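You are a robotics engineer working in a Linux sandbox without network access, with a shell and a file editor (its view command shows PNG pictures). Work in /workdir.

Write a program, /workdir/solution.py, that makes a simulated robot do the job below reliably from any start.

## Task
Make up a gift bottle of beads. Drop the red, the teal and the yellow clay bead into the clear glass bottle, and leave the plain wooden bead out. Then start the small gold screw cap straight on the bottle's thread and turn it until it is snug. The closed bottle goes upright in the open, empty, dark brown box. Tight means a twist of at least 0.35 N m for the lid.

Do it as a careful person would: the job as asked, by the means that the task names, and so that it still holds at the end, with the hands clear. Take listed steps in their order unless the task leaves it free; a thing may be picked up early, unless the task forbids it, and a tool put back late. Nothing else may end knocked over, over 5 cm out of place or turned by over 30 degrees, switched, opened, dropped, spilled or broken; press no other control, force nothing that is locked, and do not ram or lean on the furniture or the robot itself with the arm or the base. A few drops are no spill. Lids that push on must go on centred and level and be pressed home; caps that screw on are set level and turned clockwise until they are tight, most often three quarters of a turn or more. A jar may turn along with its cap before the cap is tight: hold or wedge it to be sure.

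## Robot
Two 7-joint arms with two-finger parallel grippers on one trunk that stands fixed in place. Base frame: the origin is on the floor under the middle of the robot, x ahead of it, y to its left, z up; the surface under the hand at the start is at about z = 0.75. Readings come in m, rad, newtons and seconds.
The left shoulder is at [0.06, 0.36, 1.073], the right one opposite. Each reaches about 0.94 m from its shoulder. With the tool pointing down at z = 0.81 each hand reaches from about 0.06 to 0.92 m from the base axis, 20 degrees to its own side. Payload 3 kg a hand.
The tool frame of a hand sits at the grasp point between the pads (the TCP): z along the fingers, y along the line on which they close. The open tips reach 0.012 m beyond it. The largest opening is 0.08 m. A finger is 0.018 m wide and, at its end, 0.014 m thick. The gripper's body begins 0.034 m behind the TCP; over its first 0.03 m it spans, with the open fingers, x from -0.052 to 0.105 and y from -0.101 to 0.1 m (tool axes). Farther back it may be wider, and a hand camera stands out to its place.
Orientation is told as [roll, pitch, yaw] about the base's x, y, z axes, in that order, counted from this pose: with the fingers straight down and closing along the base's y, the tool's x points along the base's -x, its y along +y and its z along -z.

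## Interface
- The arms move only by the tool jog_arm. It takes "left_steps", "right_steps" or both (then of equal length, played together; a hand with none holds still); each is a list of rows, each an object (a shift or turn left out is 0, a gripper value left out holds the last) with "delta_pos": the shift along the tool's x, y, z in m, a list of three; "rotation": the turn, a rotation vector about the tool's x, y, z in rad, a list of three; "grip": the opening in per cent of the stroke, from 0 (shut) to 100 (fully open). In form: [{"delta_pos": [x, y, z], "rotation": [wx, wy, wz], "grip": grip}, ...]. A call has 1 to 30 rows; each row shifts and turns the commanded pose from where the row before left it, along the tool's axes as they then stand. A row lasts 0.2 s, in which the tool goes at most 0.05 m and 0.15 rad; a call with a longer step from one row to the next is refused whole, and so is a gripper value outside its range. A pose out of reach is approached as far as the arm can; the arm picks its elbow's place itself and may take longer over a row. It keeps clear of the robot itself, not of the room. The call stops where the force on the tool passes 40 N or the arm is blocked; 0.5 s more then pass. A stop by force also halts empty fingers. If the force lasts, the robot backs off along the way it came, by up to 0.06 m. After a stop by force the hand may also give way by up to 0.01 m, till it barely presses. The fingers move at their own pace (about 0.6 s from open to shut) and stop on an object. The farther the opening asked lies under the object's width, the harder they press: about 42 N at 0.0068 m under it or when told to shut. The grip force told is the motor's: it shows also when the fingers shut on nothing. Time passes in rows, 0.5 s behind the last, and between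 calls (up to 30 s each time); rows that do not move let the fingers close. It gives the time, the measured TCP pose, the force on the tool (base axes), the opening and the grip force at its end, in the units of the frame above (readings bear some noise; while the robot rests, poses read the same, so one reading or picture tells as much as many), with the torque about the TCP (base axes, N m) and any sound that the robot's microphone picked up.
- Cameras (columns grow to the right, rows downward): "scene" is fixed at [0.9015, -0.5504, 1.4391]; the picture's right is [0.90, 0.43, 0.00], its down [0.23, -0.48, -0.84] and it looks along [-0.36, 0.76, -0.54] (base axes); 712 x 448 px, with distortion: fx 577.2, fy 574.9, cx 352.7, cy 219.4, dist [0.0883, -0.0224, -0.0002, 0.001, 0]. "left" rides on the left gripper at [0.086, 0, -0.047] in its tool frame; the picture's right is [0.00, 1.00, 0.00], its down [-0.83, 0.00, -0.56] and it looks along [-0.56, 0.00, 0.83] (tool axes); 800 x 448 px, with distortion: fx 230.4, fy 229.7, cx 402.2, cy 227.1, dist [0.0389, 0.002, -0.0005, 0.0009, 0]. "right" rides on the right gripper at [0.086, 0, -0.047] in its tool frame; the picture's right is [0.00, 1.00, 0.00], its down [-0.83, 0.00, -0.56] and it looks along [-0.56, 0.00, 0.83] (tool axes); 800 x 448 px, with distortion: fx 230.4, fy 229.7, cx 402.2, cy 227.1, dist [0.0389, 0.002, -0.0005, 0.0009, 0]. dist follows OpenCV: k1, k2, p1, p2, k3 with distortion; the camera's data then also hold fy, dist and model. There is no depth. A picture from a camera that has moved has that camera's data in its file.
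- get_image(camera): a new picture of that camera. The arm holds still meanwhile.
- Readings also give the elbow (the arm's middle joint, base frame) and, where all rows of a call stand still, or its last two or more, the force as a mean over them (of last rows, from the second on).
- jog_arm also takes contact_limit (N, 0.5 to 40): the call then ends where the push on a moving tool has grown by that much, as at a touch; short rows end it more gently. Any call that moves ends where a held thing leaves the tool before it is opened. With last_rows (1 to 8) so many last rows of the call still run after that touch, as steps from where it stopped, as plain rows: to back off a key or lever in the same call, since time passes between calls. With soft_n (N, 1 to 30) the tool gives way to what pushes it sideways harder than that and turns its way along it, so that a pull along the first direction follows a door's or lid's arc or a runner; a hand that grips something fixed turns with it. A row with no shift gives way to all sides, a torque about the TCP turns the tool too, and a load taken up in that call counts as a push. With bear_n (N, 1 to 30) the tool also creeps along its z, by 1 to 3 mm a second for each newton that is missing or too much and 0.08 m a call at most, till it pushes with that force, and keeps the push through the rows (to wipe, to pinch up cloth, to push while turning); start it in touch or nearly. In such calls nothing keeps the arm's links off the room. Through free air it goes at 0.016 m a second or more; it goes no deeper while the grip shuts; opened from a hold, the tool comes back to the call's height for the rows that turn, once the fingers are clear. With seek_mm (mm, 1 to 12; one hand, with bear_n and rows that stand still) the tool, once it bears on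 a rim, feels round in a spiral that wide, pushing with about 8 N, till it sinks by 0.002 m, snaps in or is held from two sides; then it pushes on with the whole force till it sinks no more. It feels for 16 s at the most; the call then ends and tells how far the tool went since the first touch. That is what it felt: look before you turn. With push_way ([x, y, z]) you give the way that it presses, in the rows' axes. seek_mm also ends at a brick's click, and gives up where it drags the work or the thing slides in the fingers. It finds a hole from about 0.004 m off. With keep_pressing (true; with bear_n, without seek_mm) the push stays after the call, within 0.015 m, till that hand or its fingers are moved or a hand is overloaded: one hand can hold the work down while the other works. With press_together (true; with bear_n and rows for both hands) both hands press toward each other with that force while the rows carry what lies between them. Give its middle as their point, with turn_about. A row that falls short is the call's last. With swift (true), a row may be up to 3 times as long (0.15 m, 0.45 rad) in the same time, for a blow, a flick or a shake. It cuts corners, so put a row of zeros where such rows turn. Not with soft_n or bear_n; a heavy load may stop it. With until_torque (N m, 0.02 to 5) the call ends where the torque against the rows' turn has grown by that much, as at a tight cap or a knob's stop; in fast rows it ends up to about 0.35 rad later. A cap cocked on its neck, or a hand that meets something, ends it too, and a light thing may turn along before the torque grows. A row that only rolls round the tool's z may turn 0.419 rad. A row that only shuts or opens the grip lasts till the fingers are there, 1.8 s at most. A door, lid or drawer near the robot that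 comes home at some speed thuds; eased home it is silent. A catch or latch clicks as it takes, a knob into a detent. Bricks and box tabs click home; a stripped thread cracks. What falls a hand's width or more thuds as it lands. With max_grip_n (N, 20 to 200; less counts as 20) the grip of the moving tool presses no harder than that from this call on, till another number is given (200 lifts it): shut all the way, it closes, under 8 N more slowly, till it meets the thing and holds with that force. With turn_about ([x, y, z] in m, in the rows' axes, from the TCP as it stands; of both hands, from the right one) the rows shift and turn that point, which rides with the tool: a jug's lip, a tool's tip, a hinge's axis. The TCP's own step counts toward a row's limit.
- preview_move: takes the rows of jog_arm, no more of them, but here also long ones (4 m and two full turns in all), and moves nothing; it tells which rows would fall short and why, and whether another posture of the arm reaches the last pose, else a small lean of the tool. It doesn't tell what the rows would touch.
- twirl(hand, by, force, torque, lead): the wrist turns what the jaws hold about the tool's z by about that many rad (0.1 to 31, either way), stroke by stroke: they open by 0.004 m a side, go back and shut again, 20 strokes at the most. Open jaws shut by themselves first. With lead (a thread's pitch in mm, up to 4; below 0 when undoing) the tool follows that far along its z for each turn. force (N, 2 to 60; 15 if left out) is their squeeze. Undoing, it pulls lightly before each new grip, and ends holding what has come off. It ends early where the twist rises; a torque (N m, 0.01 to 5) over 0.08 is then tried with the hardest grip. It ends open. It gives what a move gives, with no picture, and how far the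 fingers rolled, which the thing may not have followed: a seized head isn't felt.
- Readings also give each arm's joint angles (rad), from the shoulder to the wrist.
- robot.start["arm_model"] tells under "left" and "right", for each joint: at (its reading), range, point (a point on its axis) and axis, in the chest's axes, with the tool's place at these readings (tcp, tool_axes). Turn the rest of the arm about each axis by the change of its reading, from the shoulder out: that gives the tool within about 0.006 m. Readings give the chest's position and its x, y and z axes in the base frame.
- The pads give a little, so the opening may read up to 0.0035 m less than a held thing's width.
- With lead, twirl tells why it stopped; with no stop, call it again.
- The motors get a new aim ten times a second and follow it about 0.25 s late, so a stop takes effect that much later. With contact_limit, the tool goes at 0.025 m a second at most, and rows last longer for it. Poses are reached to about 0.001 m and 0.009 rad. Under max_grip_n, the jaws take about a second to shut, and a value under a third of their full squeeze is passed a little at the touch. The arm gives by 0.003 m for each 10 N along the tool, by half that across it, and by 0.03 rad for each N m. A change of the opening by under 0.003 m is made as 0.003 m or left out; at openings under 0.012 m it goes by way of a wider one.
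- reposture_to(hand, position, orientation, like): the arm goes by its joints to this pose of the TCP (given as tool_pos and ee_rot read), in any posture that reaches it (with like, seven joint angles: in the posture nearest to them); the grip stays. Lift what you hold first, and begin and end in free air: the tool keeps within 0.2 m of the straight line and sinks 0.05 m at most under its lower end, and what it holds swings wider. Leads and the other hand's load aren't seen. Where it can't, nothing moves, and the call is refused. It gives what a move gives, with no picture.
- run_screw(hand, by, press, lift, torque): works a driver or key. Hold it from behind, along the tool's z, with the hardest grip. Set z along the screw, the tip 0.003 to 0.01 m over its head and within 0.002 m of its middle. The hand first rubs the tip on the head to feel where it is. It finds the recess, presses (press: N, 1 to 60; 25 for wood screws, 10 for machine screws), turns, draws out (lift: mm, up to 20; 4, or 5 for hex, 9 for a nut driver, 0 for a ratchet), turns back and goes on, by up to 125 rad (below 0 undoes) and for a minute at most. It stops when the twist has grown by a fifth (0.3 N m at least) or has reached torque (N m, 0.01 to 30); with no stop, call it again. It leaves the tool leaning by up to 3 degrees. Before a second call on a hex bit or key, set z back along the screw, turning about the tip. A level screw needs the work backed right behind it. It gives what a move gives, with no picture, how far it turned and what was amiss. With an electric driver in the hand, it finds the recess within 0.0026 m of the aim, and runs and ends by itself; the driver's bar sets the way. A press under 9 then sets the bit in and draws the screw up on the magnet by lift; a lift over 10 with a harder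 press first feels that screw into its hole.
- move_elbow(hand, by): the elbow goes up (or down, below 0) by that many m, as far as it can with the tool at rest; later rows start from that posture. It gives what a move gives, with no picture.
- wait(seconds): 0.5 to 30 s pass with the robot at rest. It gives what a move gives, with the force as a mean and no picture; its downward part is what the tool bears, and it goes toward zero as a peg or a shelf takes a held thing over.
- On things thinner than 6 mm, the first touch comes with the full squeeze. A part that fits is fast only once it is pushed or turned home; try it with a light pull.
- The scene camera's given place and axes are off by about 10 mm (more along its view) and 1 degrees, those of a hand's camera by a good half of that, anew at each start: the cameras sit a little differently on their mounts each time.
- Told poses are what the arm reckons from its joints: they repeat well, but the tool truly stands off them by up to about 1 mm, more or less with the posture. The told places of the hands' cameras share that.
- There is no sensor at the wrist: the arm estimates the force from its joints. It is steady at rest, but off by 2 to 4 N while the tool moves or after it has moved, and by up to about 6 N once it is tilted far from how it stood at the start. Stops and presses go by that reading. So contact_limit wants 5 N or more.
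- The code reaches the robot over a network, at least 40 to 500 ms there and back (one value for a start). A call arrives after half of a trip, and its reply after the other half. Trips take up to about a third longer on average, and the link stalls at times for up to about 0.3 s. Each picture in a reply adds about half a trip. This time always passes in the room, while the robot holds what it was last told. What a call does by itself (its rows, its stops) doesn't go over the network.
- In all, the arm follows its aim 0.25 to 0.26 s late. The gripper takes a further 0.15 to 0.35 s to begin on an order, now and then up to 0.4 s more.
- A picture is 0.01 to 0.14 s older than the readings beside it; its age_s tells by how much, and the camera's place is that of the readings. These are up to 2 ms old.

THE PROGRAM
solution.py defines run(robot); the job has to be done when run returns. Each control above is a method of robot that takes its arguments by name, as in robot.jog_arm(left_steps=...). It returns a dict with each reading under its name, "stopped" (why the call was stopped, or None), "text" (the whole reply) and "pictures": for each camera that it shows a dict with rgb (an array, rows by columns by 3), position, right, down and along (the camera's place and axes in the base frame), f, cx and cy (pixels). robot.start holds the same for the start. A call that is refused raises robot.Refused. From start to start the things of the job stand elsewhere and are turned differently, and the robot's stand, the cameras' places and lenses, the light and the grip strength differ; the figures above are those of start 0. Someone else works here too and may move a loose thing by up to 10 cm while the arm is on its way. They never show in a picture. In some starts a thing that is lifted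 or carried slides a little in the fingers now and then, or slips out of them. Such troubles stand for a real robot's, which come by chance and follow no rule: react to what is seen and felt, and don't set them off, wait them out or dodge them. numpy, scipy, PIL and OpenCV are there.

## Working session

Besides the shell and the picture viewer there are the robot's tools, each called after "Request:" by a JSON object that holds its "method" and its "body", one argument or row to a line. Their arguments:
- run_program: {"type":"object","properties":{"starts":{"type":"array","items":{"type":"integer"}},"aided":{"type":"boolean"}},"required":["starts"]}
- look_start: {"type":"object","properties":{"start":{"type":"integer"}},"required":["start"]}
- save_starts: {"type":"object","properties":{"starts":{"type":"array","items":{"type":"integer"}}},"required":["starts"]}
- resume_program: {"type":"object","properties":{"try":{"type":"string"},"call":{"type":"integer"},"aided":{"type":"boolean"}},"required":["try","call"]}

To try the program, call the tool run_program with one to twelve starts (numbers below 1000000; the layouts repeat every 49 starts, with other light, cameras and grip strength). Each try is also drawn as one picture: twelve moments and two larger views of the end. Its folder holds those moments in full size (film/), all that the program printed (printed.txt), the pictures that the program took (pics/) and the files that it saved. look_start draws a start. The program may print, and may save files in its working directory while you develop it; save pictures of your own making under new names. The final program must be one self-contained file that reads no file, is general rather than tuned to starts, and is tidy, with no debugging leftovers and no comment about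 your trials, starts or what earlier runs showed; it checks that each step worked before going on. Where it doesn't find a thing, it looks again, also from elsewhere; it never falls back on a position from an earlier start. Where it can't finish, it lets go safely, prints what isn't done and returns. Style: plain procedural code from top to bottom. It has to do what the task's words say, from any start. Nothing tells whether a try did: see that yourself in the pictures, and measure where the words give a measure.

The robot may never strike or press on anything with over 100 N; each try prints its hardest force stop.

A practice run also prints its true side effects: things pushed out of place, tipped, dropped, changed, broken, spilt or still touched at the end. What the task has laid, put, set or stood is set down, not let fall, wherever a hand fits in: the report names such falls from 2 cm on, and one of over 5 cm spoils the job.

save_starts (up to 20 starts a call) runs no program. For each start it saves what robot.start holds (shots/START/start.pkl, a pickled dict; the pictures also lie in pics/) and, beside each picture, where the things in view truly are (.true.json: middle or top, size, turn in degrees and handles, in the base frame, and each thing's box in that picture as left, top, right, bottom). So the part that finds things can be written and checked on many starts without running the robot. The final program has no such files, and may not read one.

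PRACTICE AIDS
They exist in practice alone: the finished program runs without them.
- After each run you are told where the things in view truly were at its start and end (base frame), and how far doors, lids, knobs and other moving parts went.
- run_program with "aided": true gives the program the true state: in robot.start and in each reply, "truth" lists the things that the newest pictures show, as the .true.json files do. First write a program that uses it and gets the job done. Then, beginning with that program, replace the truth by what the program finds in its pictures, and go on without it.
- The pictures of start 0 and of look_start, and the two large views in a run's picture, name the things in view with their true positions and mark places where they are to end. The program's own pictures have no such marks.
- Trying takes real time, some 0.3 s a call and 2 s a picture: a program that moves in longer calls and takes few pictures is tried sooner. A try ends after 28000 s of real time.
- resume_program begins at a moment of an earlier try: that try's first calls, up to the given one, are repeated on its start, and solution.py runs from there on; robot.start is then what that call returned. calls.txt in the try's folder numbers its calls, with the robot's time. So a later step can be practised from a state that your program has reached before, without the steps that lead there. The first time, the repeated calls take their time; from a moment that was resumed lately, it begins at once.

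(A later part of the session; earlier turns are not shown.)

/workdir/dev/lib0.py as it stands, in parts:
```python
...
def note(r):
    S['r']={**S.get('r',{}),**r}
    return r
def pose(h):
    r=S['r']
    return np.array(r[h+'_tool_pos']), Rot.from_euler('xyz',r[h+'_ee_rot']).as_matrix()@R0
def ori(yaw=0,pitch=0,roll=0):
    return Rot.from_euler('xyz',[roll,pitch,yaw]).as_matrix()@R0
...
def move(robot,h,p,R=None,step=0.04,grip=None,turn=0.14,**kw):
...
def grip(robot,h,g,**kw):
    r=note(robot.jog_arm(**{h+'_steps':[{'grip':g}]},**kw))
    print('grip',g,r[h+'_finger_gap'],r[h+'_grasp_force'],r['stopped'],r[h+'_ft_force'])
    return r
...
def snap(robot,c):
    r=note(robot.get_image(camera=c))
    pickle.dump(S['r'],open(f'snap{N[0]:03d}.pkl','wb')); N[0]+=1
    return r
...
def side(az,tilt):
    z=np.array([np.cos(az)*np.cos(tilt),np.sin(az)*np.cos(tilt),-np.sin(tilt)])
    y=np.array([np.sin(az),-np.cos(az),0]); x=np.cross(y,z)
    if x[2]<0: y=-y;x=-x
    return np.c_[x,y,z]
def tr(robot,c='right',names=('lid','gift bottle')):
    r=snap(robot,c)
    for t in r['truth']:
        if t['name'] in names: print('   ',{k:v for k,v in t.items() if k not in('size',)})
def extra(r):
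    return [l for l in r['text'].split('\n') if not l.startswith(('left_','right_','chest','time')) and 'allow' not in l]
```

```bash
cd /workdir; d=$(ls -d runs/* | tail -1); echo $d; cut -c1-450 $d/printed.txt; tail -3 $d/calls.txt
```

```text
runs/007_start3
left -> [0.67 0.05 0.98] err [-0.2 -0.3  0.5] rot [-0.003 -0.003 -0.002] F [2.1, 1.6, -1.0] T [-0.21, 0.05, 0.01] gap 0.0799 q [0.496, 0.497, -0.031, 1.607, 0.019, 1.035, -1.543]
left -> [0.67  0.05  0.766] err [-0.7  1.6 -0.5] rot [-0.002  0.001 -0.004] F [-0.8, 1.1, 1.3] T [-0.2, -0.1, 0.07] gap 0.0561 q [0.468, 0.845, 0.002, 1.623, 0.002, 0.675, -1.536]
grip 0 0.0388 32.2 None [1.3, 0.7, 0.0]
left -> [0.67 0.05 0.92] err [-0.4  0.2  0.2] rot [0.003 0.004 0.   ] F [0.3, 0.3, -1.6] T [-0.06, -0.03, -0.01] gap 0.0388 q [0.473, 0.574, -0.003, 1.644, 0.002, 0.929, -1.531]
left -> [0.67 0.05 0.92] err [-0.2  0.5  0.3] rot [-0.001 -0.009 -0.003] F [-1.3, 0.8, -0.8] T [-0.13, -0.23, 0.12] gap 0.0388 q [0.909, 0.639, -0.525, 1.646, 0.374, 0.951, 1.248]
left -> [ 0.623 -0.056  0.91 ] err [0.5 0.  0.2] rot [-0.002  0.004 -0.   ] F [0.2, 0.9, -0.5] T [-0.19, -0.02, 0.05] gap 0.0388 q [1.038, 0.703, -0.503, 1.555, 0.389, 0.984, 1.419]
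   None L [0.6235, -0.056, 0.9102] [0.002, 0.004, 1.0] [0.2, 0.9, -0.5] [-0.19, -0.02, 0.05] 0.0388 q7 1.419 R [0.6229, -0.0602, 0.8081] [0.014, 1.491, -1.55] [1.5, -1.5, -1.1] [0.17, -0.03, -0.14] []
    {'name': 'gift bottle', 'centre': [0.622, -0.056, 0.814], 'yaw': -56.0, 'tilt': 0, 'foot_top_z': [0.75, 0.878]}
    {'name': 'lid', 'centre': [0.624, -0.055, 0.902], 'yaw': 172.0, 'tilt': 2, 'foot_top_z': [0.893, 0.911]}
STOP stopped in row 5 (left hand): the force on the tool changed by as much as was asked; the commanded pose now lies on the row's line, as far along as the tool got
left -> [ 0.623 -0.056  0.875] err [ 0.7  0.  19.1] rot [-0.003  0.004 -0.   ] F [0.9, 1.0, -0.5] T [-0.14, -0.03, 0.03] gap 0.0388 q [1.028, 0.728, -0.489, 1.559, 0.398, 0.958, 1.412]
   stopped in row 5 (left hand): the force on the tool changed by as much as was asked; the commanded pose now lies on the row's line, as far along as the tool got L [0.6237, -0.056, 0.8941] [0.002, 0.005, 1.0] [0.9, 1.0, -0.5] [-0.14, -0.03, 0.03] 0.0388 q7 1.412 R [0.623, -0.0603, 0.808] [0.001, 1.491, -1.564] [1.7, -1.6, -0.3] [0.19, -0.05, -0.15] ["stopped in row 5 (left hand): the force on the tool changed by as much as was asked; the comman
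    {'name': 'gift bottle', 'centre': [0.623, -0.056, 0.814], 'yaw': -56.0, 'tilt': 0, 'foot_top_z': [0.75, 0.878]}
    {'name': 'lid', 'centre': [0.624, -0.055, 0.886], 'yaw': 172.0, 'tilt': 0, 'foot_top_z': [0.878, 0.894]}
   None L [0.624, -0.0578, 0.8939] [-0.004, 0.0, 0.604] [0.4, -1.7, 8.1] [-0.01, 0.14, 0.04] 0.0388 q7 1.054 R [0.6229, -0.0603, 0.808] [0.005, 1.489, -1.56] [0.7, -1.5, -1.3] [0.28, 0.0, -0.2] []
   None L [0.6237, -0.0574, 0.8939] [-0.002, 0.0, 0.203] [-0.3, -1.7, 6.9] [-0.1, 0.02, -0.02] 0.0388 q7 0.689 R [0.623, -0.0603, 0.808] [-0.005, 1.489, -1.569] [1.5, -1.3, -1.5] [0.24, -0.01, -0.22] []
   None L [0.6238, -0.0577, 0.8938] [0.0, 0.0, -0.198] [-0.2, -0.5, 8.7] [0.11, -0.01, 0.04] 0.0388 q7 0.326 R [0.623, -0.0604, 0.808] [-0.012, 1.489, -1.578] [1.4, -2.2, -1.7] [0.34, -0.01, -0.17] []
   None L [0.6241, -0.0579, 0.8938] [-0.002, -0.005, -0.595] [-1.0, 1.0, 9.0] [-0.08, -0.2, 0.0] 0.0388 q7 -0.038 R [0.623, -0.0604, 0.8079] [-0.012, 1.489, -1.576] [3.3, -1.5, -0.8] [0.19, 0.13, 0.0] []
   None L [0.6237, -0.0582, 0.8938] [-0.002, -0.005, -0.993] [-0.8, 1.9, 9.6] [-0.46, 0.11, 0.13] 0.0388 q7 -0.401 R [0.6229, -0.0603, 0.808] [0.008, 1.489, -1.557] [2.6, -2.4, -1.3] [0.29, 0.0, -0.01] []
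   None L [0.6241, -0.0577, 0.8938] [-0.002, -0.007, -1.396] [1.0, 0.3, 5.3] [-0.27, 0.07, -0.07] 0.0388 q7 -0.773 R [0.623, -0.0604, 0.808] [0.0, 1.489, -1.564] [2.2, -2.3, -0.8] [0.24, -0.02, -0.01] []
   None L [0.6241, -0.058, 0.8939] [0.002, -0.003, -1.798] [0.8, 0.8, 8.2] [-0.39, 0.07, -0.09] 0.0388 q7 -1.136 R [0.6229, -0.0603, 0.808] [0.014, 1.489, -1.552] [2.0, -2.1, -1.3] [0.3, -0.01, -0.03] []
   None L [0.6234, -0.0582, 0.8939] [-0.002, -0.007, -2.194] [-0.3, -0.8, 6.7] [-0.1, 0.13, 0.0] 0.0388 q7 -1.501 R [0.6229, -0.0603, 0.808] [0.005, 1.489, -1.558] [2.9, -1.8, -1.0] [0.25, 0.05, 0.09] []
   None L [0.6235, -0.0577, 0.8939] [-0.003, -0.002, -2.599] [0.3, -0.1, 8.1] [-0.03, 0.22, -0.05] 0.0388 q7 -1.866 R [0.623, -0.0602, 0.808] [-0.009, 1.489, -1.574] [3.3, -1.6, -1.5] [0.33, 0.16, -0.03] []
   None L [0.6236, -0.0577, 0.894] [0.004, 0.002, -2.993] [-0.2, 0.4, 6.6] [-0.1, 0.06, -0.03] 0.0388 q7 -2.227 R [0.623, -0.0601, 0.808] [-0.002, 1.487, -1.567] [2.8, -0.7, -1.2] [0.25, 0.05, -0.06] []
   None L [0.624, -0.0579, 0.8939] [0.0, 0.002, 2.887] [-2.3, 0.9, 8.0] [-0.09, -0.1, 0.02] 0.0388 q7 -2.595 R [0.6231, -0.0603, 0.8079] [-0.026, 1.491, -1.59] [2.8, -1.5, -0.9] [0.26, 0.11, -0.13] []
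   None L [0.6239, -0.0575, 0.8936] [0.0, -0.002, 2.484] [0.1, -1.4, 7.2] [0.02, -0.08, 0.09] 0.0388 q7 -2.964 R [0.6231, -0.0603, 0.808] [-0.007, 1.489, -1.572] [2.8, -0.8, -0.6] [0.13, 0.04, -0.04] []
    {'name': 'gift bottle', 'centre': [0.623, -0.056, 0.814], 'yaw': -55.0, 'tilt': 0, 'foot_top_z': [0.75, 0.878]}
    {'name': 'lid', 'centre': [0.624, -0.057, 0.886], 'yaw': -103.0, 'tilt': 1, 'foot_top_z': [0.877, 0.894]}
   None L [0.624, -0.0575, 0.8936] [-0.002, -0.002, 2.484] [1.2, -0.4, 7.5] [0.07, -0.04, 0.08] 0.0388 q7 -2.964 R [0.6231, -0.0603, 0.8079] [-0.004, 1.49, -1.567] [3.2, -1.3, -0.8] [0.22, 0.0, -0.04] []
    {'name': 'gift bottle', 'centre': [0.623, -0.056, 0.814], 'yaw': -55.0, 'tilt': 0, 'foot_top_z': [0.75, 0.878]}
    {'name': 'lid', 'centre': [0.624, -0.057, 0.886], 'yaw': -103.0, 'tilt': 1, 'foot_top_z': [0.877, 0.894]}
62 96.3 s get_image
63 97.8 s wait
64 97.9 s get_image
```

```bash
cd /workdir; cat runs/007_start3/calls.txt | sed -n '38,52p'; cat >> dev/lib0.py <<'E'
def st(r):
    print('  L',r['left_tool_pos'],r['left_ee_rot'],r['left_ft_force'],r['left_ft_torque'],r['left_finger_gap'],'q7',r['left_joint angles'][6],'R',r['right_tool_pos'][2],r['right_ft_force'],r['right_ft_torque'],extra(r))
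E
cat > dev/e5.py <<'E'
def run(robot):
    note(robot.start); note(robot.wait(seconds=0.5))
    h='left'
    r=note(robot.jog_arm(left_steps=[{}]*3,bear_n=10,seek_mm=4)); st(r)
    tr(robot)
    for i in range(12):
        r=note(robot.jog_arm(left_steps=[{'rotation':[0,0,0.1]}]*4,bear_n=8,until_torque=0.6)); st(r)
        if r['stopped']: break
    tr(robot)
    r=note(robot.wait(seconds=1)); st(r)
    tr(robot,'scene')
E
cat dev/lib0.py dev/e5.py > solution.py
```

```text
38 59.3 s get_image
39 61.0 s jog_arm
40 62.0 s wait
41 65.6 s jog_arm
42 68.3 s jog_arm
43 70.0 s jog_arm
44 71.8 s jog_arm
45 76.7 s jog_arm
46 77.9 s jog_arm
47 77.9 s get_image
48 79.6 s jog_arm
49 79.7 s get_image
50 81.1 s jog_arm
51 82.4 s jog_arm
52 83.8 s jog_arm
```

Request:
{"method": "resume_program", "body": {
  "try": "007_start3",
  "call": 48,
  "aided": true
}}

```text
start 3: the program ran to its end; ended at 90 s after 8 calls; force stops 0; side effects: gift bottle is still touched; gift bottle/cap is still touched; picture: runs/008_start3/film.png
truly, at the start (base frame, m): clay bead middle [0.604, -0.156, 0.758], turned -33.0 degrees; gift bottle middle [0.624, -0.056, 0.814], turned -56.0 degrees; clay bead middle [0.565, -0.164, 0.758], turned 167.0 degrees; clay bead middle [0.68, -0.149, 0.758], turned 39.0 degrees; kraft gift box inside top [0.617, 0.254, 0.752], turned 121.0 degrees; wood bead middle [0.59, -0.33, 0.758], turned 0.0 degrees
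truly, at the end (base frame, m): clay bead middle [0.616, -0.036, 0.764], turned -161.0 degrees; gift bottle middle [0.623, -0.056, 0.814], turned -57.0 degrees; clay bead middle [0.624, -0.053, 0.762], turned 92.0 degrees; clay bead middle [0.61, -0.071, 0.764], turned -33.0 degrees; kraft gift box inside top [0.617, 0.254, 0.752], turned 121.0 degrees; lid middle [0.623, -0.056, 0.876], turned 137.0 degrees; badge front middle [0.82, -0.08, 0.754], turned -90.0 degrees; badge back middle [0.82, -0.16, 0.753], turned -90.0 degrees; badge front middle [0.88, -0.08, 0.754], turned -90.0 degrees; badge back middle [0.88, -0.16, 0.753], turned -90.0 degrees; wooden plaque middle [0.815, 0.165, 0.756], turned -90.0 degrees; wooden rosette middle [0.91, 0.04, 0.754], turned -90.0 degrees; plain card middle [0.85, -0.27, 0.75], turned -90.0 degrees; kraft gift box middle [0.617, 0.254, 0.765], turned 121.0 degrees; badge front middle [0.94, -0.08, 0.754], turned -90.0 degrees; badge back middle [0.94, -0.16, 0.753], turned -90.0 degrees
  L [0.6222, -0.0564, 0.8846] [0.002, 0.005, 1.0] [-0.2, 1.4, 0.0] [-0.23, -0.26, -0.05] 0.0388 q7 1.414 R 0.8078 [0.8, -2.4, -0.6] [0.06, 0.02, -0.11] ['the left tool went since the first touch: [-0.0022, 0.0004, -0.0093]', 'stopped in row 3 (left hand): it sank and bears again, or is held from two sides; the commanded pose is now the measured one']
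    {'name': 'gift bottle', 'centre': [0.623, -0.056, 0.814], 'yaw': -55.0, 'tilt': 0, 'foot_top_z': [0.75, 0.878]}
    {'name': 'lid', 'centre': [0.622, -0.056, 0.877], 'yaw': 172.0, 'tilt': 0, 'foot_top_z': [0.868, 0.885]}
  L [0.6224, -0.0564, 0.8843] [0.003, 0.005, 0.6] [-2.8, 4.8, 7.6] [-0.41, 0.05, 0.16] 0.0388 q7 1.051 R 0.8078 [3.5, -2.5, -1.4] [0.17, 0.11, -0.16] []
  L [0.6228, -0.056, 0.8845] [0.002, 0.021, 0.394] [0.8, 2.1, -1.4] [-0.23, -0.02, -0.03] 0.0388 q7 0.855 R 0.8074 [1.8, -3.8, 0.0] [0.04, -0.15, -0.05] ['stopped in row 4 (left hand): the torque grew by the amount asked; the commanded pose is now the measured one']
    {'name': 'gift bottle', 'centre': [0.623, -0.056, 0.814], 'yaw': -57.0, 'tilt': 1, 'foot_top_z': [0.75, 0.879]}
    {'name': 'lid', 'centre': [0.623, -0.056, 0.876], 'yaw': 137.0, 'tilt': 0, 'foot_top_z': [0.868, 0.885]}
  L [0.6229, -0.056, 0.8845] [0.002, 0.019, 0.394] [1.2, 2.0, -2.1] [-0.22, -0.14, -0.06] 0.0388 q7 0.855 R 0.8073 [1.3, -3.3, -0.1] [0.05, -0.13, -0.02] []
    {'name': 'gift bottle', 'centre': [0.623, -0.056, 0.814], 'yaw': -57.0, 'tilt': 1, 'foot_top_z': [0.75, 0.879]}
    {'name': 'lid', 'centre': [0.623, -0.056, 0.876], 'yaw': 137.0, 'tilt': 0, 'foot_top_z': [0.868, 0.885]}
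```

```bash
cd /workdir; d=$(ls -d runs/* | tail -1); echo $d; cut -c1-550 $d/printed.txt; tail -3 $d/calls.txt
```

```text
runs/008_start3
  L [0.6222, -0.0564, 0.8846] [0.002, 0.005, 1.0] [-0.2, 1.4, 0.0] [-0.23, -0.26, -0.05] 0.0388 q7 1.414 R 0.8078 [0.8, -2.4, -0.6] [0.06, 0.02, -0.11] ['the left tool went since the first touch: [-0.0022, 0.0004, -0.0093]', 'stopped in row 3 (left hand): it sank and bears again, or is held from two sides; the commanded pose is now the measured one']
    {'name': 'gift bottle', 'centre': [0.623, -0.056, 0.814], 'yaw': -55.0, 'tilt': 0, 'foot_top_z': [0.75, 0.878]}
    {'name': 'lid', 'centre': [0.622, -0.056, 0.877], 'yaw': 172.0, 'tilt': 0, 'foot_top_z': [0.868, 0.885]}
  L [0.6224, -0.0564, 0.8843] [0.003, 0.005, 0.6] [-2.8, 4.8, 7.6] [-0.41, 0.05, 0.16] 0.0388 q7 1.051 R 0.8078 [3.5, -2.5, -1.4] [0.17, 0.11, -0.16] []
  L [0.6228, -0.056, 0.8845] [0.002, 0.021, 0.394] [0.8, 2.1, -1.4] [-0.23, -0.02, -0.03] 0.0388 q7 0.855 R 0.8074 [1.8, -3.8, 0.0] [0.04, -0.15, -0.05] ['stopped in row 4 (left hand): the torque grew by the amount asked; the commanded pose is now the measured one']
    {'name': 'gift bottle', 'centre': [0.623, -0.056, 0.814], 'yaw': -57.0, 'tilt': 1, 'foot_top_z': [0.75, 0.879]}
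    {'name': 'lid', 'centre': [0.623, -0.056, 0.876], 'yaw': 137.0, 'tilt': 0, 'foot_top_z': [0.868, 0.885]}
  L [0.6229, -0.056, 0.8845] [0.002, 0.019, 0.394] [1.2, 2.0, -2.1] [-0.22, -0.14, -0.06] 0.0388 q7 0.855 R 0.8073 [1.3, -3.3, -0.1] [0.05, -0.13, -0.02] []
    {'name': 'gift bottle', 'centre': [0.623, -0.056, 0.814], 'yaw': -57.0, 'tilt': 1, 'foot_top_z': [0.75, 0.879]}
    {'name': 'lid', 'centre': [0.623, -0.056, 0.876], 'yaw': 137.0, 'tilt': 0, 'foot_top_z': [0.868, 0.885]}
54 88.0 s get_image
55 89.5 s wait
56 89.6 s get_image
```

```bash
cd /workdir; cat runs/006_start3/calls.txt | sed -n '28,41p' | tr '\n' ';'; cat > dev/e6.py <<'E'
def run(robot):
    note(robot.start); note(robot.wait(seconds=0.5))
    B=np.array([0.624,-0.056,0])
    h='left'
    move(robot,'right',[0.55,-0.3,0.95],ori(0))
    move(robot,h,[0.67,0.05,0.98],ori(-2.0))
    move(robot,h,[0.67,0.05,0.766],ori(-2.0),step=0.02,grip=70)
    grip(robot,h,0,max_grip_n=200)
    move(robot,h,[0.67,0.05,0.92],ori(-2.0),step=0.03)
    move(robot,h,[0.62,0.15,0.95],ori(1.0))
    h='right'
    R=side(np.radians(70),0.03); z=R[:,2]*[1,1,0]
    move(robot,h,B-0.09*z+[0,0,0.92],R)
    move(robot,h,B-0.06*z+[0,0,0.82],R,step=0.02)
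    snap(robot,h)
    move(robot,h,B-0.004*z+[0,0,0.81],R,step=0.01,contact_limit=8)
    move(robot,h,B-0.004*z+[0,0,0.79],R,step=0.002,contact_limit=6)
    p,_=pose(h)
    move(robot,h,p+[0,0,0.003],R)
    grip(robot,h,0,max_grip_n=200)
    tr(robot)
    h='left'
    r=move(robot,h,B+[0,0,0.91],ori(1.0)); st(r)
    snap(robot,h)
    r=move(robot,h,B+[0,0,0.875],ori(1.0),step=0.005,contact_limit=6); st(r)
    r=note(robot.jog_arm(left_steps=[{}]*3,bear_n=10,seek_mm=4)); st(r)
    tr(robot)
    for i in range(16):
        r=note(robot.jog_arm(left_steps=[{'rotation':[0,0,0.1]}]*3,bear_n=8,until_torque=0.6)); st(r)
        if r['stopped']: break
    tr(robot)
    r=note(robot.wait(seconds=1)); st(r)
    tr(robot,'scene')
E
cat dev/lib0.py dev/e6.py > solution.py
```

```text
28 46.5 s get_image;29 47.5 s jog_arm;30 48.4 s jog_arm;31 48.5 s get_image;32 49.9 s jog_arm;33 53.5 s jog_arm;34 55.4 s jog_arm;35 55.5 s get_image;36 55.6 s get_image;37 59.2 s jog_arm;38 59.3 s get_image;39 61.0 s jog_arm;40 61.0 s get_image;41 61.1 s get_image;
```

Request:
{"method": "resume_program", "body": {
  "try": "006_start3",
  "call": 32,
  "aided": true
}}

```text
start 3: the program ran to its end; ended at 110 s after 39 calls; force stops 0; side effects: gift bottle is still touched; gift bottle/cap is still touched; picture: runs/009_start3/film.png
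truly, at the start (base frame, m): clay bead middle [0.604, -0.156, 0.758], turned -33.0 degrees; gift bottle middle [0.624, -0.056, 0.814], turned -56.0 degrees; clay bead middle [0.565, -0.164, 0.758], turned 167.0 degrees; clay bead middle [0.68, -0.149, 0.758], turned 39.0 degrees; kraft gift box inside top [0.617, 0.254, 0.752], turned 121.0 degrees; wood bead middle [0.59, -0.33, 0.758], turned 0.0 degrees
truly, at the end (base frame, m): clay bead middle [0.617, -0.038, 0.764], turned -162.0 degrees; gift bottle middle [0.624, -0.057, 0.814], turned -57.0 degrees; clay bead middle [0.625, -0.055, 0.762], turned 90.0 degrees; clay bead middle [0.611, -0.072, 0.764], turned -32.0 degrees; kraft gift box inside top [0.617, 0.254, 0.752], turned 121.0 degrees; lid middle [0.624, -0.057, 0.874], turned -94.0 degrees; badge front middle [0.82, -0.08, 0.754], turned -90.0 degrees; badge back middle [0.82, -0.16, 0.753], turned -90.0 degrees; badge front middle [0.88, -0.08, 0.754], turned -90.0 degrees; badge back middle [0.88, -0.16, 0.753], turned -90.0 degrees; wooden plaque middle [0.815, 0.165, 0.756], turned -90.0 degrees; wooden rosette middle [0.91, 0.04, 0.754], turned -90.0 degrees; plain card middle [0.85, -0.27, 0.75], turned -90.0 degrees; kraft gift box middle [0.617, 0.254, 0.765], turned 121.0 degrees; badge front middle [0.94, -0.08, 0.754], turned -90.0 degrees; badge back middle [0.94, -0.16, 0.753], turned -90.0 degrees
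 []
  L [0.6234, -0.0578, 0.8869] [0.002, 0.007, -0.498] [-2.5, 3.7, 7.9] [-0.05, -0.11, -0.11] 0.0388 q7 0.098 R 0.8041 [4.2, -2.9, -1.3] [0.27, 0.11, -0.05] []
  L [0.6235, -0.0581, 0.8868] [0.003, 0.007, -0.796] [-2.6, 4.4, 6.2] [0.17, 0.16, 0.02] 0.0388 q7 -0.171 R 0.8041 [4.7, -4.1, -0.6] [0.25, 0.2, -0.11] []
  L [0.6239, -0.058, 0.8867] [-0.002, 0.009, -1.093] [-3.7, 6.1, 10.6] [-0.3, 0.06, 0.01] 0.0388 q7 -0.445 R 0.8041 [4.0, -4.2, -0.9] [0.27, 0.23, -0.15] []
  L [0.6242, -0.0579, 0.8864] [-0.005, 0.007, -1.396] [-3.2, 6.8, 6.3] [-0.26, -0.03, 0.01] 0.0388 q7 -0.723 R 0.8041 [4.0, -4.0, -1.4] [0.32, 0.1, -0.12] []
  L [0.6243, -0.0574, 0.8861] [-0.007, 0.002, -1.695] [-2.5, 5.3, 10.2] [-0.13, 0.01, -0.07] 0.0388 q7 -0.997 R 0.8041 [3.4, -3.5, -1.4] [0.25, 0.11, -0.16] []
  L [0.6244, -0.0579, 0.8859] [-0.008, 0.003, -1.991] [-1.0, 6.5, 7.3] [-0.23, -0.06, 0.07] 0.0388 q7 -1.265 R 0.8041 [2.7, -4.4, -1.3] [0.25, 0.01, -0.12] []
  L [0.6248, -0.0577, 0.8857] [-0.009, 0.002, -2.297] [0.8, 6.1, 9.2] [-0.34, 0.08, -0.08] 0.0388 q7 -1.546 R 0.804 [2.1, -4.2, -1.5] [0.1, -0.2, -0.08] []
  L [0.6247, -0.0578, 0.8855] [-0.009, 0.002, -2.596] [1.4, 2.3, 8.1] [0.11, 0.16, -0.03] 0.0388 q7 -1.817 R 0.804 [2.2, -3.8, -2.1] [0.04, -0.14, -0.15] []
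  L [0.6252, -0.0579, 0.8852] [-0.007, -0.005, -2.894] [2.3, 3.5, 7.7] [-0.03, -0.07, 0.03] 0.0388 q7 -2.093 R 0.8039 [2.3, -4.0, -2.2] [0.02, -0.14, -0.03] []
  L [0.625, -0.0579, 0.885] [-0.005, -0.005, 3.089] [-0.6, 2.7, 7.6] [-0.12, -0.22, 0.02] 0.0388 q7 -2.367 R 0.8039 [2.1, -3.4, -2.5] [-0.03, -0.08, -0.06] []
  L [0.6252, -0.0582, 0.8848] [-0.002, -0.004, 2.801] [1.9, 3.2, 7.3] [0.1, -0.14, 0.32] 0.0388 q7 -2.63 R 0.8039 [2.3, -2.9, -2.6] [0.09, -0.15, -0.47] []
  L [0.6248, -0.0588, 0.8846] [-0.002, -0.004, 2.496] [1.1, 4.3, 7.7] [-0.35, -0.08, 0.27] 0.0384 q7 -2.909 R 0.8038 [1.3, -3.1, -2.6] [0.07, -0.26, -0.5] []
    {'name': 'gift bottle', 'centre': [0.624, -0.057, 0.814], 'yaw': -57.0, 'tilt': 0, 'foot_top_z': [0.75, 0.878]}
    {'name': 'lid', 'centre': [0.624, -0.058, 0.874], 'yaw': -94.0, 'tilt': 0, 'foot_top_z': [0.865, 0.882]}
  L [0.6247, -0.0585, 0.8846] [0.0, -0.004, 2.494] [0.7, 3.4, 8.5] [-0.4, -0.1, 0.3] 0.0384 q7 -2.911 R 0.8038 [1.8, -2.8, -2.7] [0.06, -0.25, -0.46] []
    {'name': 'gift bottle', 'centre': [0.624, -0.057, 0.814], 'yaw': -57.0, 'tilt': 0, 'foot_top_z': [0.75, 0.878]}
    {'name': 'lid', 'centre': [0.624, -0.057, 0.874], 'yaw': -94.0, 'tilt': 0, 'foot_top_z': [0.865, 0.882]}
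```

```bash
cd /workdir; d=$(ls -d runs/* | tail -1); echo $d; cut -c1-330 $d/printed.txt; tail -30 $d/calls.txt | tr '\n' ';'
```

```text
runs/009_start3
right -> [ 0.55 -0.3   0.95] err [-0.4  0.9  0.5] rot [ 0.003 -0.003  0.   ] F [0.5, -0.5, 0.2] T [0.11, 0.11, -0.22] gap 0.0792 q [0.323, 0.014, -0.201, 2.398, 0.009, 0.728, 0.115]
left -> [0.67 0.05 0.98] err [-0.5 -0.8  0. ] rot [-0.002  0.001 -0.005] F [0.1, 1.0, -1.6] T [-0.3, -0.09, -0.07] gap 0.0799 q [0.496, 0.499, -0.03, 1.606, 0.017, 1.038, -1.545]
left -> [0.67  0.05  0.766] err [-0.2  1.7 -1. ] rot [-0.001  0.002  0.003] F [0.8, 0.1, 0.2] T [-0.11, 0.08, -0.01] gap 0.0561 q [0.468, 0.846, 0.0, 1.621, 0.002, 0.675, -1.529]
grip 0 0.0388 32.3 None [0.2, -0.4, -1.0]
left -> [0.67 0.05 0.92] err [ 0.  -0.8  0.4] rot [0.001 0.003 0.003] F [2.5, 1.1, -1.4] T [-0.25, 0.12, -0.02] gap 0.0388 q [0.482, 0.574, -0.012, 1.644, 0.009, 0.927, -1.531]
left -> [0.62 0.15 0.95] err [-0.2 -0.8 -1.2] rot [ 0.003 -0.002 -0.005] F [0.2, 1.0, -3.5] T [-0.18, -0.1, 0.04] gap 0.0388 q [0.897, 0.342, -0.564, 2.011, 0.234, 0.853, 1.197]
right -> [ 0.5932 -0.1405  0.92  ] err [ 0.1 -1.4  0.2] rot [-0.002  0.001 -0.006] F [1.4, 0.3, -1.3] T [0.05, -0.01, -0.06] gap 0.0792 q [0.122, 0.422, -0.037, 2.309, 1.976, 1.382, 0.382]
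right -> [ 0.6035 -0.1124  0.82  ] err [-0.2  1.2 -0.1] rot [ 0.004 -0.001  0.002] F [2.5, -1.7, -1.7] T [0.11, -0.01, 0.12] gap 0.0792 q [0.134, 0.721, 0.005, 2.136, 2.032, 1.41, 0.253]
right -> [ 0.6226 -0.0598  0.81  ] err [ 0.4  0.2 -0.7] rot [ 0.002  0.    -0.   ] F [2.1, -2.5, -1.0] T [0.04, -0.09, 0.09] gap 0.0792 q [0.206, 0.792, 0.037, 2.019, 2.112, 1.344, 0.269]
STOP stopped in row 7 (right hand): the force on the tool changed by as much as was asked; the commanded pose now lies on the row's line, as far along as the tool got
right -> [ 0.6226 -0.0598  0.79  ] err [-0.4 -0.  10.9] rot [-0.007 -0.002  0.002] F [1.3, -1.1, -1.3] T [0.01, 0.02, 0.0] gap 0.0792 q [0.206, 0.81, 0.037, 2.011, 2.112, 1.342, 0.257]
right -> [ 0.6222 -0.0598  0.8039] err [ 0.5 -0.9  0.2] rot [ 0.003  0.001 -0.   ] F [1.1, -1.1, -1.5] T [0.07, -0.04, -0.06] gap 0.0792 q [0.202, 0.805, 0.038, 2.012, 2.108, 1.346, 0.265]
grip 0 0.0646 32.7 None [1.1, -1.1, -1.5]
    {'name': 'gift bottle', 'centre': [0.624, -0.056, 0.814], 'yaw': -56.0, 'tilt': 0, 'foot_top_z': [0.75, 0.878]}
    {'name': 'lid', 'centre': [0.621, 0.151, 0.938], 'yaw': 173.0, 'tilt': 0, 'foot_top_z': [0.93, 0.946]}
left -> [ 0.624 -0.056  0.91 ] err [0.3 0.9 0.6] rot [ 0.002 -0.004 -0.004] F [1.4, 0.3, -0.4] T [-0.2, 0.1, -0.1] gap 0.0388 q [0.963, 0.679, -0.405, 1.559, 0.302, 0.965, 1.464]
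  L [0.6243, -0.0551, 0.9106] [-0.002, -0.004, 0.996] [1.4, 0.3, -0.4] [-0.2, 0.1, -0.1] 0.0388 q7 1.464 R 0.804 [1.8, -1.2, -1.2] [0.05, -0.04, -0.04] []
STOP stopped in row 5 (left hand): the force on the tool changed by as much as was asked; the commanded pose now lies on the row's line, as far along as the tool got
left -> [ 0.624 -0.056  0.875] err [ 0.1  0.4 22.1] rot [-0.001  0.004  0.005] F [1.1, -0.2, -2.1] T [0.0, 0.04, -0.03] gap 0.0388 q [0.953, 0.7, -0.394, 1.559, 0.314, 0.949, 1.463]
  L [0.6241, -0.0556, 0.8971] [0.003, 0.003, 1.005] [1.1, -0.2, -2.1] [0.0, 0.04, -0.03] 0.0388 q7 1.463 R 0.804 [0.7, -0.8, -1.6] [0.1, -0.02, -0.06] ["stopped in row 5 (left hand): the force on the tool changed by as much as was asked; the commanded pose now lies on the row's line, as far along as the tool got"]
  L [0.6231, -0.0591, 0.8879] [0.008, 0.0, 1.002] [0.8, -0.1, -1.4] [-0.01, 0.05, 0.09] 0.0388 q7 1.47 R 0.8039 [1.2, -2.0, -1.4] [0.05, 0.03, -0.18] ['the left tool went since the first touch: [-0.0014, -0.0029, -0.009]', 'stopped in row 3 (left hand): it sank and bears again, or is held from two sides; the commanded pose is no
    {'name': 'gift bottle', 'centre': [0.624, -0.057, 0.814], 'yaw': -56.0, 'tilt': 1, 'foot_top_z': [0.75, 0.879]}
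    {'name': 'lid', 'centre': [0.624, -0.057, 0.877], 'yaw': 174.0, 'tilt': 1, 'foot_top_z': [0.868, 0.885]}
  L [0.6232, -0.0589, 0.8877] [0.011, 0.003, 0.703] [-4.7, 2.1, 8.9] [0.1, -0.05, 0.0] 0.0388 q7 1.196 R 0.804 [2.6, -1.7, -1.4] [0.15, 0.22, -0.19] []
  L [0.6231, -0.0587, 0.8876] [0.009, 0.005, 0.404] [-3.5, 3.2, 8.1] [0.02, 0.07, 0.07] 0.0388 q7 0.922 R 0.8041 [2.8, -2.4, -1.3] [0.07, 0.1, -0.18] []
  L [0.623, -0.0583, 0.8873] [0.007, 0.005, 0.106] [-4.0, 5.0, 7.6] [0.02, -0.01, -0.04] 0.0388 q7 0.651 R 0.8041 [3.6, -2.0, -0.9] [0.21, 0.17, -0.18] []
  L [0.6233, -0.0584, 0.8871] [0.008, 0.007, -0.199] [-3.3, 4.6, 8.9] [0.13, 0.12, -0.01] 0.0388 q7 0.375 R 0.8041 [4.0, -3.8, -1.4] [0.24, 0.22, -0.14] []
  L [0.6234, -0.0578, 0.8869] [0.002, 0.007, -0.498] [-2.5, 3.7, 7.9] [-0.05, -0.11, -0.11] 0.0388 q7 0.098 R 0.8041 [4.2, -2.9, -1.3] [0.27, 0.11, -0.05] []
  L [0.6235, -0.0581, 0.8868] [0.003, 0.007, -0.796] [-2.6, 4.4, 6.2] [0.17, 0.16, 0.02] 0.0388 q7 -0.171 R 0.8041 [4.7, -4.1, -0.6] [0.25, 0.2, -0.11] []
  L [0.6239, -0.058, 0.8867] [-0.002, 0.009, -1.093] [-3.7, 6.1, 10.6] [-0.3, 0.06, 0.01] 0.0388 q7 -0.445 R 0.8041 [4.0, -4.2, -0.9] [0.27, 0.23, -0.15] []
  L [0.6242, -0.0579, 0.8864] [-0.005, 0.007, -1.396] [-3.2, 6.8, 6.3] [-0.26, -0.03, 0.01] 0.0388 q7 -0.723 R 0.8041 [4.0, -4.0, -1.4] [0.32, 0.1, -0.12] []
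  L [0.6243, -0.0574, 0.8861] [-0.007, 0.002, -1.695] [-2.5, 5.3, 10.2] [-0.13, 0.01, -0.07] 0.0388 q7 -0.997 R 0.8041 [3.4, -3.5, -1.4] [0.25, 0.11, -0.16] []
  L [0.6244, -0.0579, 0.8859] [-0.008, 0.003, -1.991] [-1.0, 6.5, 7.3] [-0.23, -0.06, 0.07] 0.0388 q7 -1.265 R 0.8041 [2.7, -4.4, -1.3] [0.25, 0.01, -0.12] []
  L [0.6248, -0.0577, 0.8857] [-0.009, 0.002, -2.297] [0.8, 6.1, 9.2] [-0.34, 0.08, -0.08] 0.0388 q7 -1.546 R 0.804 [2.1, -4.2, -1.5] [0.1, -0.2, -0.08] []
  L [0.6247, -0.0578, 0.8855] [-0.009, 0.002, -2.596] [1.4, 2.3, 8.1] [0.11, 0.16, -0.03] 0.0388 q7 -1.817 R 0.804 [2.2, -3.8, -2.1] [0.04, -0.14, -0.15] []
  L [0.6252, -0.0579, 0.8852] [-0.007, -0.005, -2.894] [2.3, 3.5, 7.7] [-0.03, -0.07, 0.03] 0.0388 q7 -2.093 R 0.8039 [2.3, -4.0, -2.2] [0.02, -0.14, -0.03] []
  L [0.625, -0.0579, 0.885] [-0.005, -0.005, 3.089] [-0.6, 2.7, 7.6] [-0.12, -0.22, 0.02] 0.0388 q7 -2.367 R 0.8039 [2.1, -3.4, -2.5] [-0.03, -0.08, -0.06] []
  L [0.6252, -0.0582, 0.8848] [-0.002, -0.004, 2.801] [1.9, 3.2, 7.3] [0.1, -0.14, 0.32] 0.0388 q7 -2.63 R 0.8039 [2.3, -2.9, -2.6] [0.09, -0.15, -0.47] []
  L [0.6248, -0.0588, 0.8846] [-0.002, -0.004, 2.496] [1.1, 4.3, 7.7] [-0.35, -0.08, 0.27] 0.0384 q7 -2.909 R 0.8038 [1.3, -3.1, -2.6] [0.07, -0.26, -0.5] []
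    {'name': 'gift bottle', 'centre': [0.624, -0.057, 0.814], 'yaw': -57.0, 'tilt': 0, 'foot_top_z': [0.75, 0.878]}
    {'name': 'lid', 'centre': [0.624, -0.058, 0.874], 'yaw': -94.0, 'tilt': 0, 'foot_top_z': [0.865, 0.882]}
  L [0.6247, -0.0585, 0.8846] [0.0, -0.004, 2.494] [0.7, 3.4, 8.5] [-0.4, -0.1, 0.3] 0.0384 q7 -2.911 R 0.8038 [1.8, -2.8, -2.7] [0.06, -0.25, -0.46] []
    {'name': 'gift bottle', 'centre': [0.624, -0.057, 0.814], 'yaw': -57.0, 'tilt': 0, 'foot_top_z': [0.75, 0.878]}
    {'name': 'lid', 'centre': [0.624, -0.057, 0.874], 'yaw': -94.0, 'tilt': 0, 'foot_top_z': [0.865, 0.882]}
42 73.0 s get_image;43 76.0 s jog_arm;44 77.9 s jog_arm;45 78.7 s jog_arm;46 80.3 s jog_arm;47 80.4 s get_image;48 82.3 s jog_arm;49 82.3 s get_image;50 83.9 s jog_arm;51 89.6 s jog_arm;52 89.6 s get_image;53 90.8 s jog_arm;54 92.0 s jog_arm;55 93.1 s jog_arm;56 94.3 s jog_arm;57 95.5 s jog_arm;58 96.7 s jog_arm;59 97.9 s jog_arm;60 99.0 s jog_arm;61 100.2 s jog_arm;62 101.3 s jog_arm;63 102.6 s jog_arm;64 103.8 s jog_arm;65 104.9 s jog_arm;66 106.1 s jog_arm;67 107.2 s jog_arm;68 108.6 s jog_arm;69 108.6 s get_image;70 110.2 s wait;71 110.3 s get_image;
```

```bash
cd /workdir; cat > dev/e7.py <<'E'
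def s2(r):
    print('  L',r['left_tool_pos'],r['left_ee_rot'][2],r['left_ft_force'],'Tz',r['left_ft_torque'][2],r['right_ft_torque'][2],r['left_finger_gap'],r['left_grasp_force'],r['right_ee_rot'],extra(r))
def run(robot):
    note(robot.start); note(robot.wait(seconds=0.5))
    h='left'
    s2(grip(robot,h,65))
    p,_=pose(h)
    s2(move(robot,h,[0.6243,-0.0572,0.888],ori(0.5)))
    s2(move(robot,h,[0.6243,-0.0572,0.882],ori(0.5)))
    s2(grip(robot,h,0))
    tr(robot)
    for i in range(14):
        r=note(robot.jog_arm(left_steps=[{'rotation':[0,0,0.04]}]+[{}]*2)); s2(r)
        if i%3==2: tr(robot)
    s2(grip(robot,h,65))
    tr(robot)
    r=note(robot.twirl(hand=h,by=1.5,force=30,torque=0.5,lead=4)); s2(r)
    tr(robot)
E
cat dev/lib0.py dev/e7.py > solution.py
```

```text
(no output)
```

Request:
{"method": "resume_program", "body": {
  "try": "009_start3",
  "call": 68,
  "aided": true
}}

```text
start 3: the program ran to its end; ended at 160 s after 28 calls; force stops 0; side effects: gift bottle is still touched; picture: runs/010_start3/film.png
truly, at the start (base frame, m): clay bead middle [0.604, -0.156, 0.758], turned -33.0 degrees; gift bottle middle [0.624, -0.056, 0.814], turned -56.0 degrees; clay bead middle [0.565, -0.164, 0.758], turned 167.0 degrees; clay bead middle [0.68, -0.149, 0.758], turned 39.0 degrees; kraft gift box inside top [0.617, 0.254, 0.752], turned 121.0 degrees; wood bead middle [0.59, -0.33, 0.758], turned 0.0 degrees
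truly, at the end (base frame, m): clay bead middle [0.619, -0.033, 0.765], turned -164.0 degrees; gift bottle middle [0.624, -0.054, 0.814], turned -59.0 degrees; clay bead middle [0.626, -0.051, 0.762], turned 90.0 degrees; clay bead middle [0.613, -0.068, 0.764], turned -54.0 degrees; kraft gift box inside top [0.617, 0.254, 0.752], turned 121.0 degrees; lid middle [0.624, -0.056, 0.874], turned -92.0 degrees; badge front middle [0.82, -0.08, 0.754], turned -90.0 degrees; badge back middle [0.82, -0.16, 0.753], turned -90.0 degrees; badge front middle [0.88, -0.08, 0.754], turned -90.0 degrees; wood bead middle [0.59, -0.33, 0.758], turned 0.0 degrees; badge back middle [0.88, -0.16, 0.753], turned -90.0 degrees; wooden plaque middle [0.815, 0.165, 0.756], turned -90.0 degrees; wooden rosette middle [0.91, 0.04, 0.754], turned -90.0 degrees; plain card middle [0.85, -0.27, 0.75], turned -90.0 degrees; kraft gift box middle [0.617, 0.254, 0.765], turned 121.0 degrees; badge front middle [0.94, -0.08, 0.754], turned -90.0 degrees
14 [1.2, 0.3, -3.0] Tz -0.01 -0.11 0.0388 32.8 [-0.326, 1.545, -2.246] []
  L [0.6229, -0.0563, 0.8797] 1.414 [1.3, 0.2, -2.8] Tz -0.01 -0.11 0.0388 33.1 [-0.325, 1.545, -2.244] []
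    {'name': 'gift bottle', 'centre': [0.624, -0.056, 0.814], 'yaw': -57.0, 'tilt': 1, 'foot_top_z': [0.75, 0.879]}
    {'name': 'lid', 'centre': [0.623, -0.056, 0.874], 'yaw': -86.0, 'tilt': 1, 'foot_top_z': [0.866, 0.882]}
  L [0.623, -0.0563, 0.8797] 1.414 [1.2, 0.4, -3.0] Tz -0.01 -0.11 0.0388 32.7 [-0.325, 1.545, -2.243] []
  L [0.6229, -0.0563, 0.8797] 1.414 [1.3, 0.3, -3.0] Tz -0.01 -0.12 0.0388 32.9 [-0.325, 1.545, -2.243] []
  L [0.6229, -0.0563, 0.8797] 1.414 [1.2, 0.3, -3.0] Tz -0.01 -0.12 0.0388 32.7 [-0.323, 1.544, -2.243] []
    {'name': 'gift bottle', 'centre': [0.624, -0.056, 0.814], 'yaw': -57.0, 'tilt': 1, 'foot_top_z': [0.75, 0.879]}
    {'name': 'lid', 'centre': [0.623, -0.056, 0.874], 'yaw': -86.0, 'tilt': 1, 'foot_top_z': [0.866, 0.882]}
  L [0.623, -0.0563, 0.8797] 1.414 [1.5, 0.2, -2.9] Tz -0.01 -0.11 0.0388 32.9 [-0.323, 1.544, -2.243] []
  L [0.623, -0.0563, 0.8797] 1.414 [1.3, 0.4, -3.1] Tz 0.0 -0.11 0.0388 33.0 [-0.323, 1.544, -2.241] []
  L [0.623, -0.0563, 0.8797] 1.414 [1.3, 0.3, -3.0] Tz 0.0 -0.11 0.0388 33.1 [-0.321, 1.544, -2.241] []
    {'name': 'gift bottle', 'centre': [0.624, -0.056, 0.814], 'yaw': -57.0, 'tilt': 1, 'foot_top_z': [0.75, 0.879]}
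    {'name': 'lid', 'centre': [0.623, -0.056, 0.874], 'yaw': -86.0, 'tilt': 1, 'foot_top_z': [0.866, 0.882]}
  L [0.623, -0.0563, 0.8797] 1.414 [1.3, 0.2, -2.9] Tz 0.0 -0.12 0.0388 32.8 [-0.321, 1.544, -2.241] []
  L [0.623, -0.0563, 0.8797] 1.414 [1.3, 0.3, -2.9] Tz -0.01 -0.11 0.0388 33.5 [-0.321, 1.544, -2.241] []
grip 65 0.052 0.1 None [1.0, 0.5, -2.8]
  L [0.623, -0.0563, 0.8797] 1.414 [1.0, 0.5, -2.8] Tz 0.0 -0.13 0.052 0.1 [-0.365, 1.545, -2.285] []
    {'name': 'gift bottle', 'centre': [0.624, -0.056, 0.814], 'yaw': -57.0, 'tilt': 1, 'foot_top_z': [0.75, 0.879]}
    {'name': 'lid', 'centre': [0.623, -0.056, 0.874], 'yaw': -86.0, 'tilt': 1, 'foot_top_z': [0.866, 0.882]}
  L [0.6231, -0.0555, 0.8804] 2.341 [-0.5, 0.6, -0.7] Tz -0.13 -0.11 0.0598 0.0 [-0.356, 1.543, -2.276] ['fingers rolled: 0.017', 'strokes: 2', 'stopped: the twist at the wrist rose to the torque asked for']
    {'name': 'gift bottle', 'centre': [0.624, -0.054, 0.814], 'yaw': -59.0, 'tilt': 1, 'foot_top_z': [0.75, 0.879]}
    {'name': 'lid', 'centre': [0.624, -0.056, 0.874], 'yaw': -92.0, 'tilt': 1, 'foot_top_z': [0.866, 0.882]}
```

```bash
cd /workdir; d=$(ls -d runs/* | tail -1); echo $d; cut -c1-330 $d/printed.txt | head -20
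```

```text
runs/010_start3
grip 65 0.0524 0.0 None [0.5, 0.2, -0.6]
  L [0.6253, -0.0565, 0.8791] 2.513 [0.5, 0.2, -0.6] Tz -0.06 -0.08 0.0524 0.0 [-0.367, 1.545, -2.285] []
left -> [ 0.6243 -0.0572  0.888 ] err [-1.3  1.2 -8.2] rot [0.003 0.001 0.914] F [0.8, 2.6, -2.9] T [-0.34, -0.07, 0.0] gap 0.0524 q [-0.255, 1.508, 1.543, 1.48, -1.503, 1.552, -3.644]
  L [0.623, -0.056, 0.8798] 1.414 [0.8, 2.6, -2.9] Tz 0.0 -0.15 0.0524 0.1 [-0.387, 1.544, -2.305] ['left hand out of reach, approached as far as the arm can: row 9 (row 9: joint 7 at its end (1 is at the shoulder); short by 0.001 m and 0.14 rad)']
left -> [ 0.6243 -0.0572  0.882 ] err [-1.6  0.9 -2.3] rot [0.003 0.001 0.914] F [0.8, 2.6, -2.8] T [-0.34, -0.07, 0.0] gap 0.0524 q [-0.253, 1.508, 1.541, 1.48, -1.503, 1.552, -3.644]
  L [0.6227, -0.0563, 0.8797] 1.414 [0.8, 2.6, -2.8] Tz 0.0 -0.14 0.0524 0.0 [-0.384, 1.545, -2.304] ['left hand out of reach, approached as far as the arm can: row 1 (row 1: joint 7 at its end (1 is at the shoulder); short by 0.0 m and 0.122 rad)']
grip 0 0.0388 32.6 None [1.3, 0.6, -3.0]
  L [0.6229, -0.0563, 0.8797] 1.414 [1.3, 0.6, -3.0] Tz -0.01 -0.12 0.0388 32.6 [-0.342, 1.545, -2.26] []
    {'name': 'gift bottle', 'centre': [0.624, -0.055, 0.814], 'yaw': -57.0, 'tilt': 1, 'foot_top_z': [0.75, 0.879]}
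    {'name': 'lid', 'centre': [0.623, -0.056, 0.874], 'yaw': -86.0, 'tilt': 1, 'foot_top_z': [0.866, 0.882]}
  L [0.6229, -0.0563, 0.8797] 1.414 [1.3, 0.3, -2.9] Tz -0.01 -0.12 0.0388 32.8 [-0.337, 1.545, -2.257] []
  L [0.6229, -0.0563, 0.8797] 1.414 [1.3, 0.4, -2.9] Tz -0.02 -0.11 0.0388 33.1 [-0.332, 1.544, -2.252] []
  L [0.6229, -0.0563, 0.8797] 1.414 [1.1, 0.4, -2.8] Tz -0.01 -0.11 0.0388 32.6 [-0.33, 1.545, -2.25] []
    {'name': 'gift bottle', 'centre': [0.624, -0.056, 0.814], 'yaw': -57.0, 'tilt': 1, 'foot_top_z': [0.75, 0.879]}
    {'name': 'lid', 'centre': [0.623, -0.056, 0.874], 'yaw': -86.0, 'tilt': 1, 'foot_top_z': [0.866, 0.882]}
  L [0.6229, -0.0563, 0.8797] 1.414 [1.1, 0.2, -3.0] Tz -0.01 -0.11 0.0388 32.6 [-0.328, 1.545, -2.248] []
  L [0.6229, -0.0563, 0.8797] 1.414 [1.2, 0.3, -3.0] Tz -0.01 -0.11 0.0388 32.8 [-0.326, 1.545, -2.246] []
  L [0.6229, -0.0563, 0.8797] 1.414 [1.3, 0.2, -2.8] Tz -0.01 -0.11 0.0388 33.1 [-0.325, 1.545, -2.244] []
    {'name': 'gift bottle', 'centre': [0.624, -0.056, 0.814], 'yaw': -57.0, 'tilt': 1, 'foot_top_z': [0.75, 0.879]}
    {'name': 'lid', 'centre': [0.623, -0.056, 0.874], 'yaw': -86.0, 'tilt': 1, 'foot_top_z': [0.866, 0.882]}
```

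```bash
cd /workdir; cat > dev/e7.py <<'E'
def s2(r):
    print('  L',r['left_tool_pos'],r['left_ee_rot'][2],r['left_ft_force'],'Tz',r['left_ft_torque'][2],r['right_ft_torque'][2],r['left_finger_gap'],r['left_grasp_force'],extra(r))
def tr(robot):
    r=snap(robot,'right'); print('     ',[(t['name'],t['yaw'],t['centre']) for t in r['truth'] if t['name'] in('lid','gift bottle')])
def run(robot):
    note(robot.start); s2(note(robot.wait(seconds=0.5)))
    h='left'
    tr(robot)
    s2(note(robot.jog_arm(left_steps=[{'delta_pos':[0,0,-0.003]}])))
    tr(robot)
    s2(grip(robot,h,65))
    tr(robot)
    s2(note(robot.jog_arm(left_steps=[{'rotation':[0,0,-0.3]}]*10)))
    tr(robot)
    p,R=pose(h)
    s2(move(robot,h,[0.6243,-0.0572,0.882],R))
    s2(grip(robot,h,0))
    tr(robot)
    for i in range(14):
        r=note(robot.jog_arm(left_steps=[{'rotation':[0,0,0.04]}]+[{}]*2)); s2(r)
        if i%2==1: tr(robot)
    s2(grip(robot,h,65))
    tr(robot)
    r=note(robot.twirl(hand=h,by=1.5,force=30,torque=0.6,lead=4)); s2(r)
    tr(robot)
    r=note(robot.twirl(hand=h,by=1.5,force=30,torque=0.9,lead=4)); s2(r)
    tr(robot)
E
cat dev/lib0.py dev/e7.py > solution.py
```

```text
(no output)
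```

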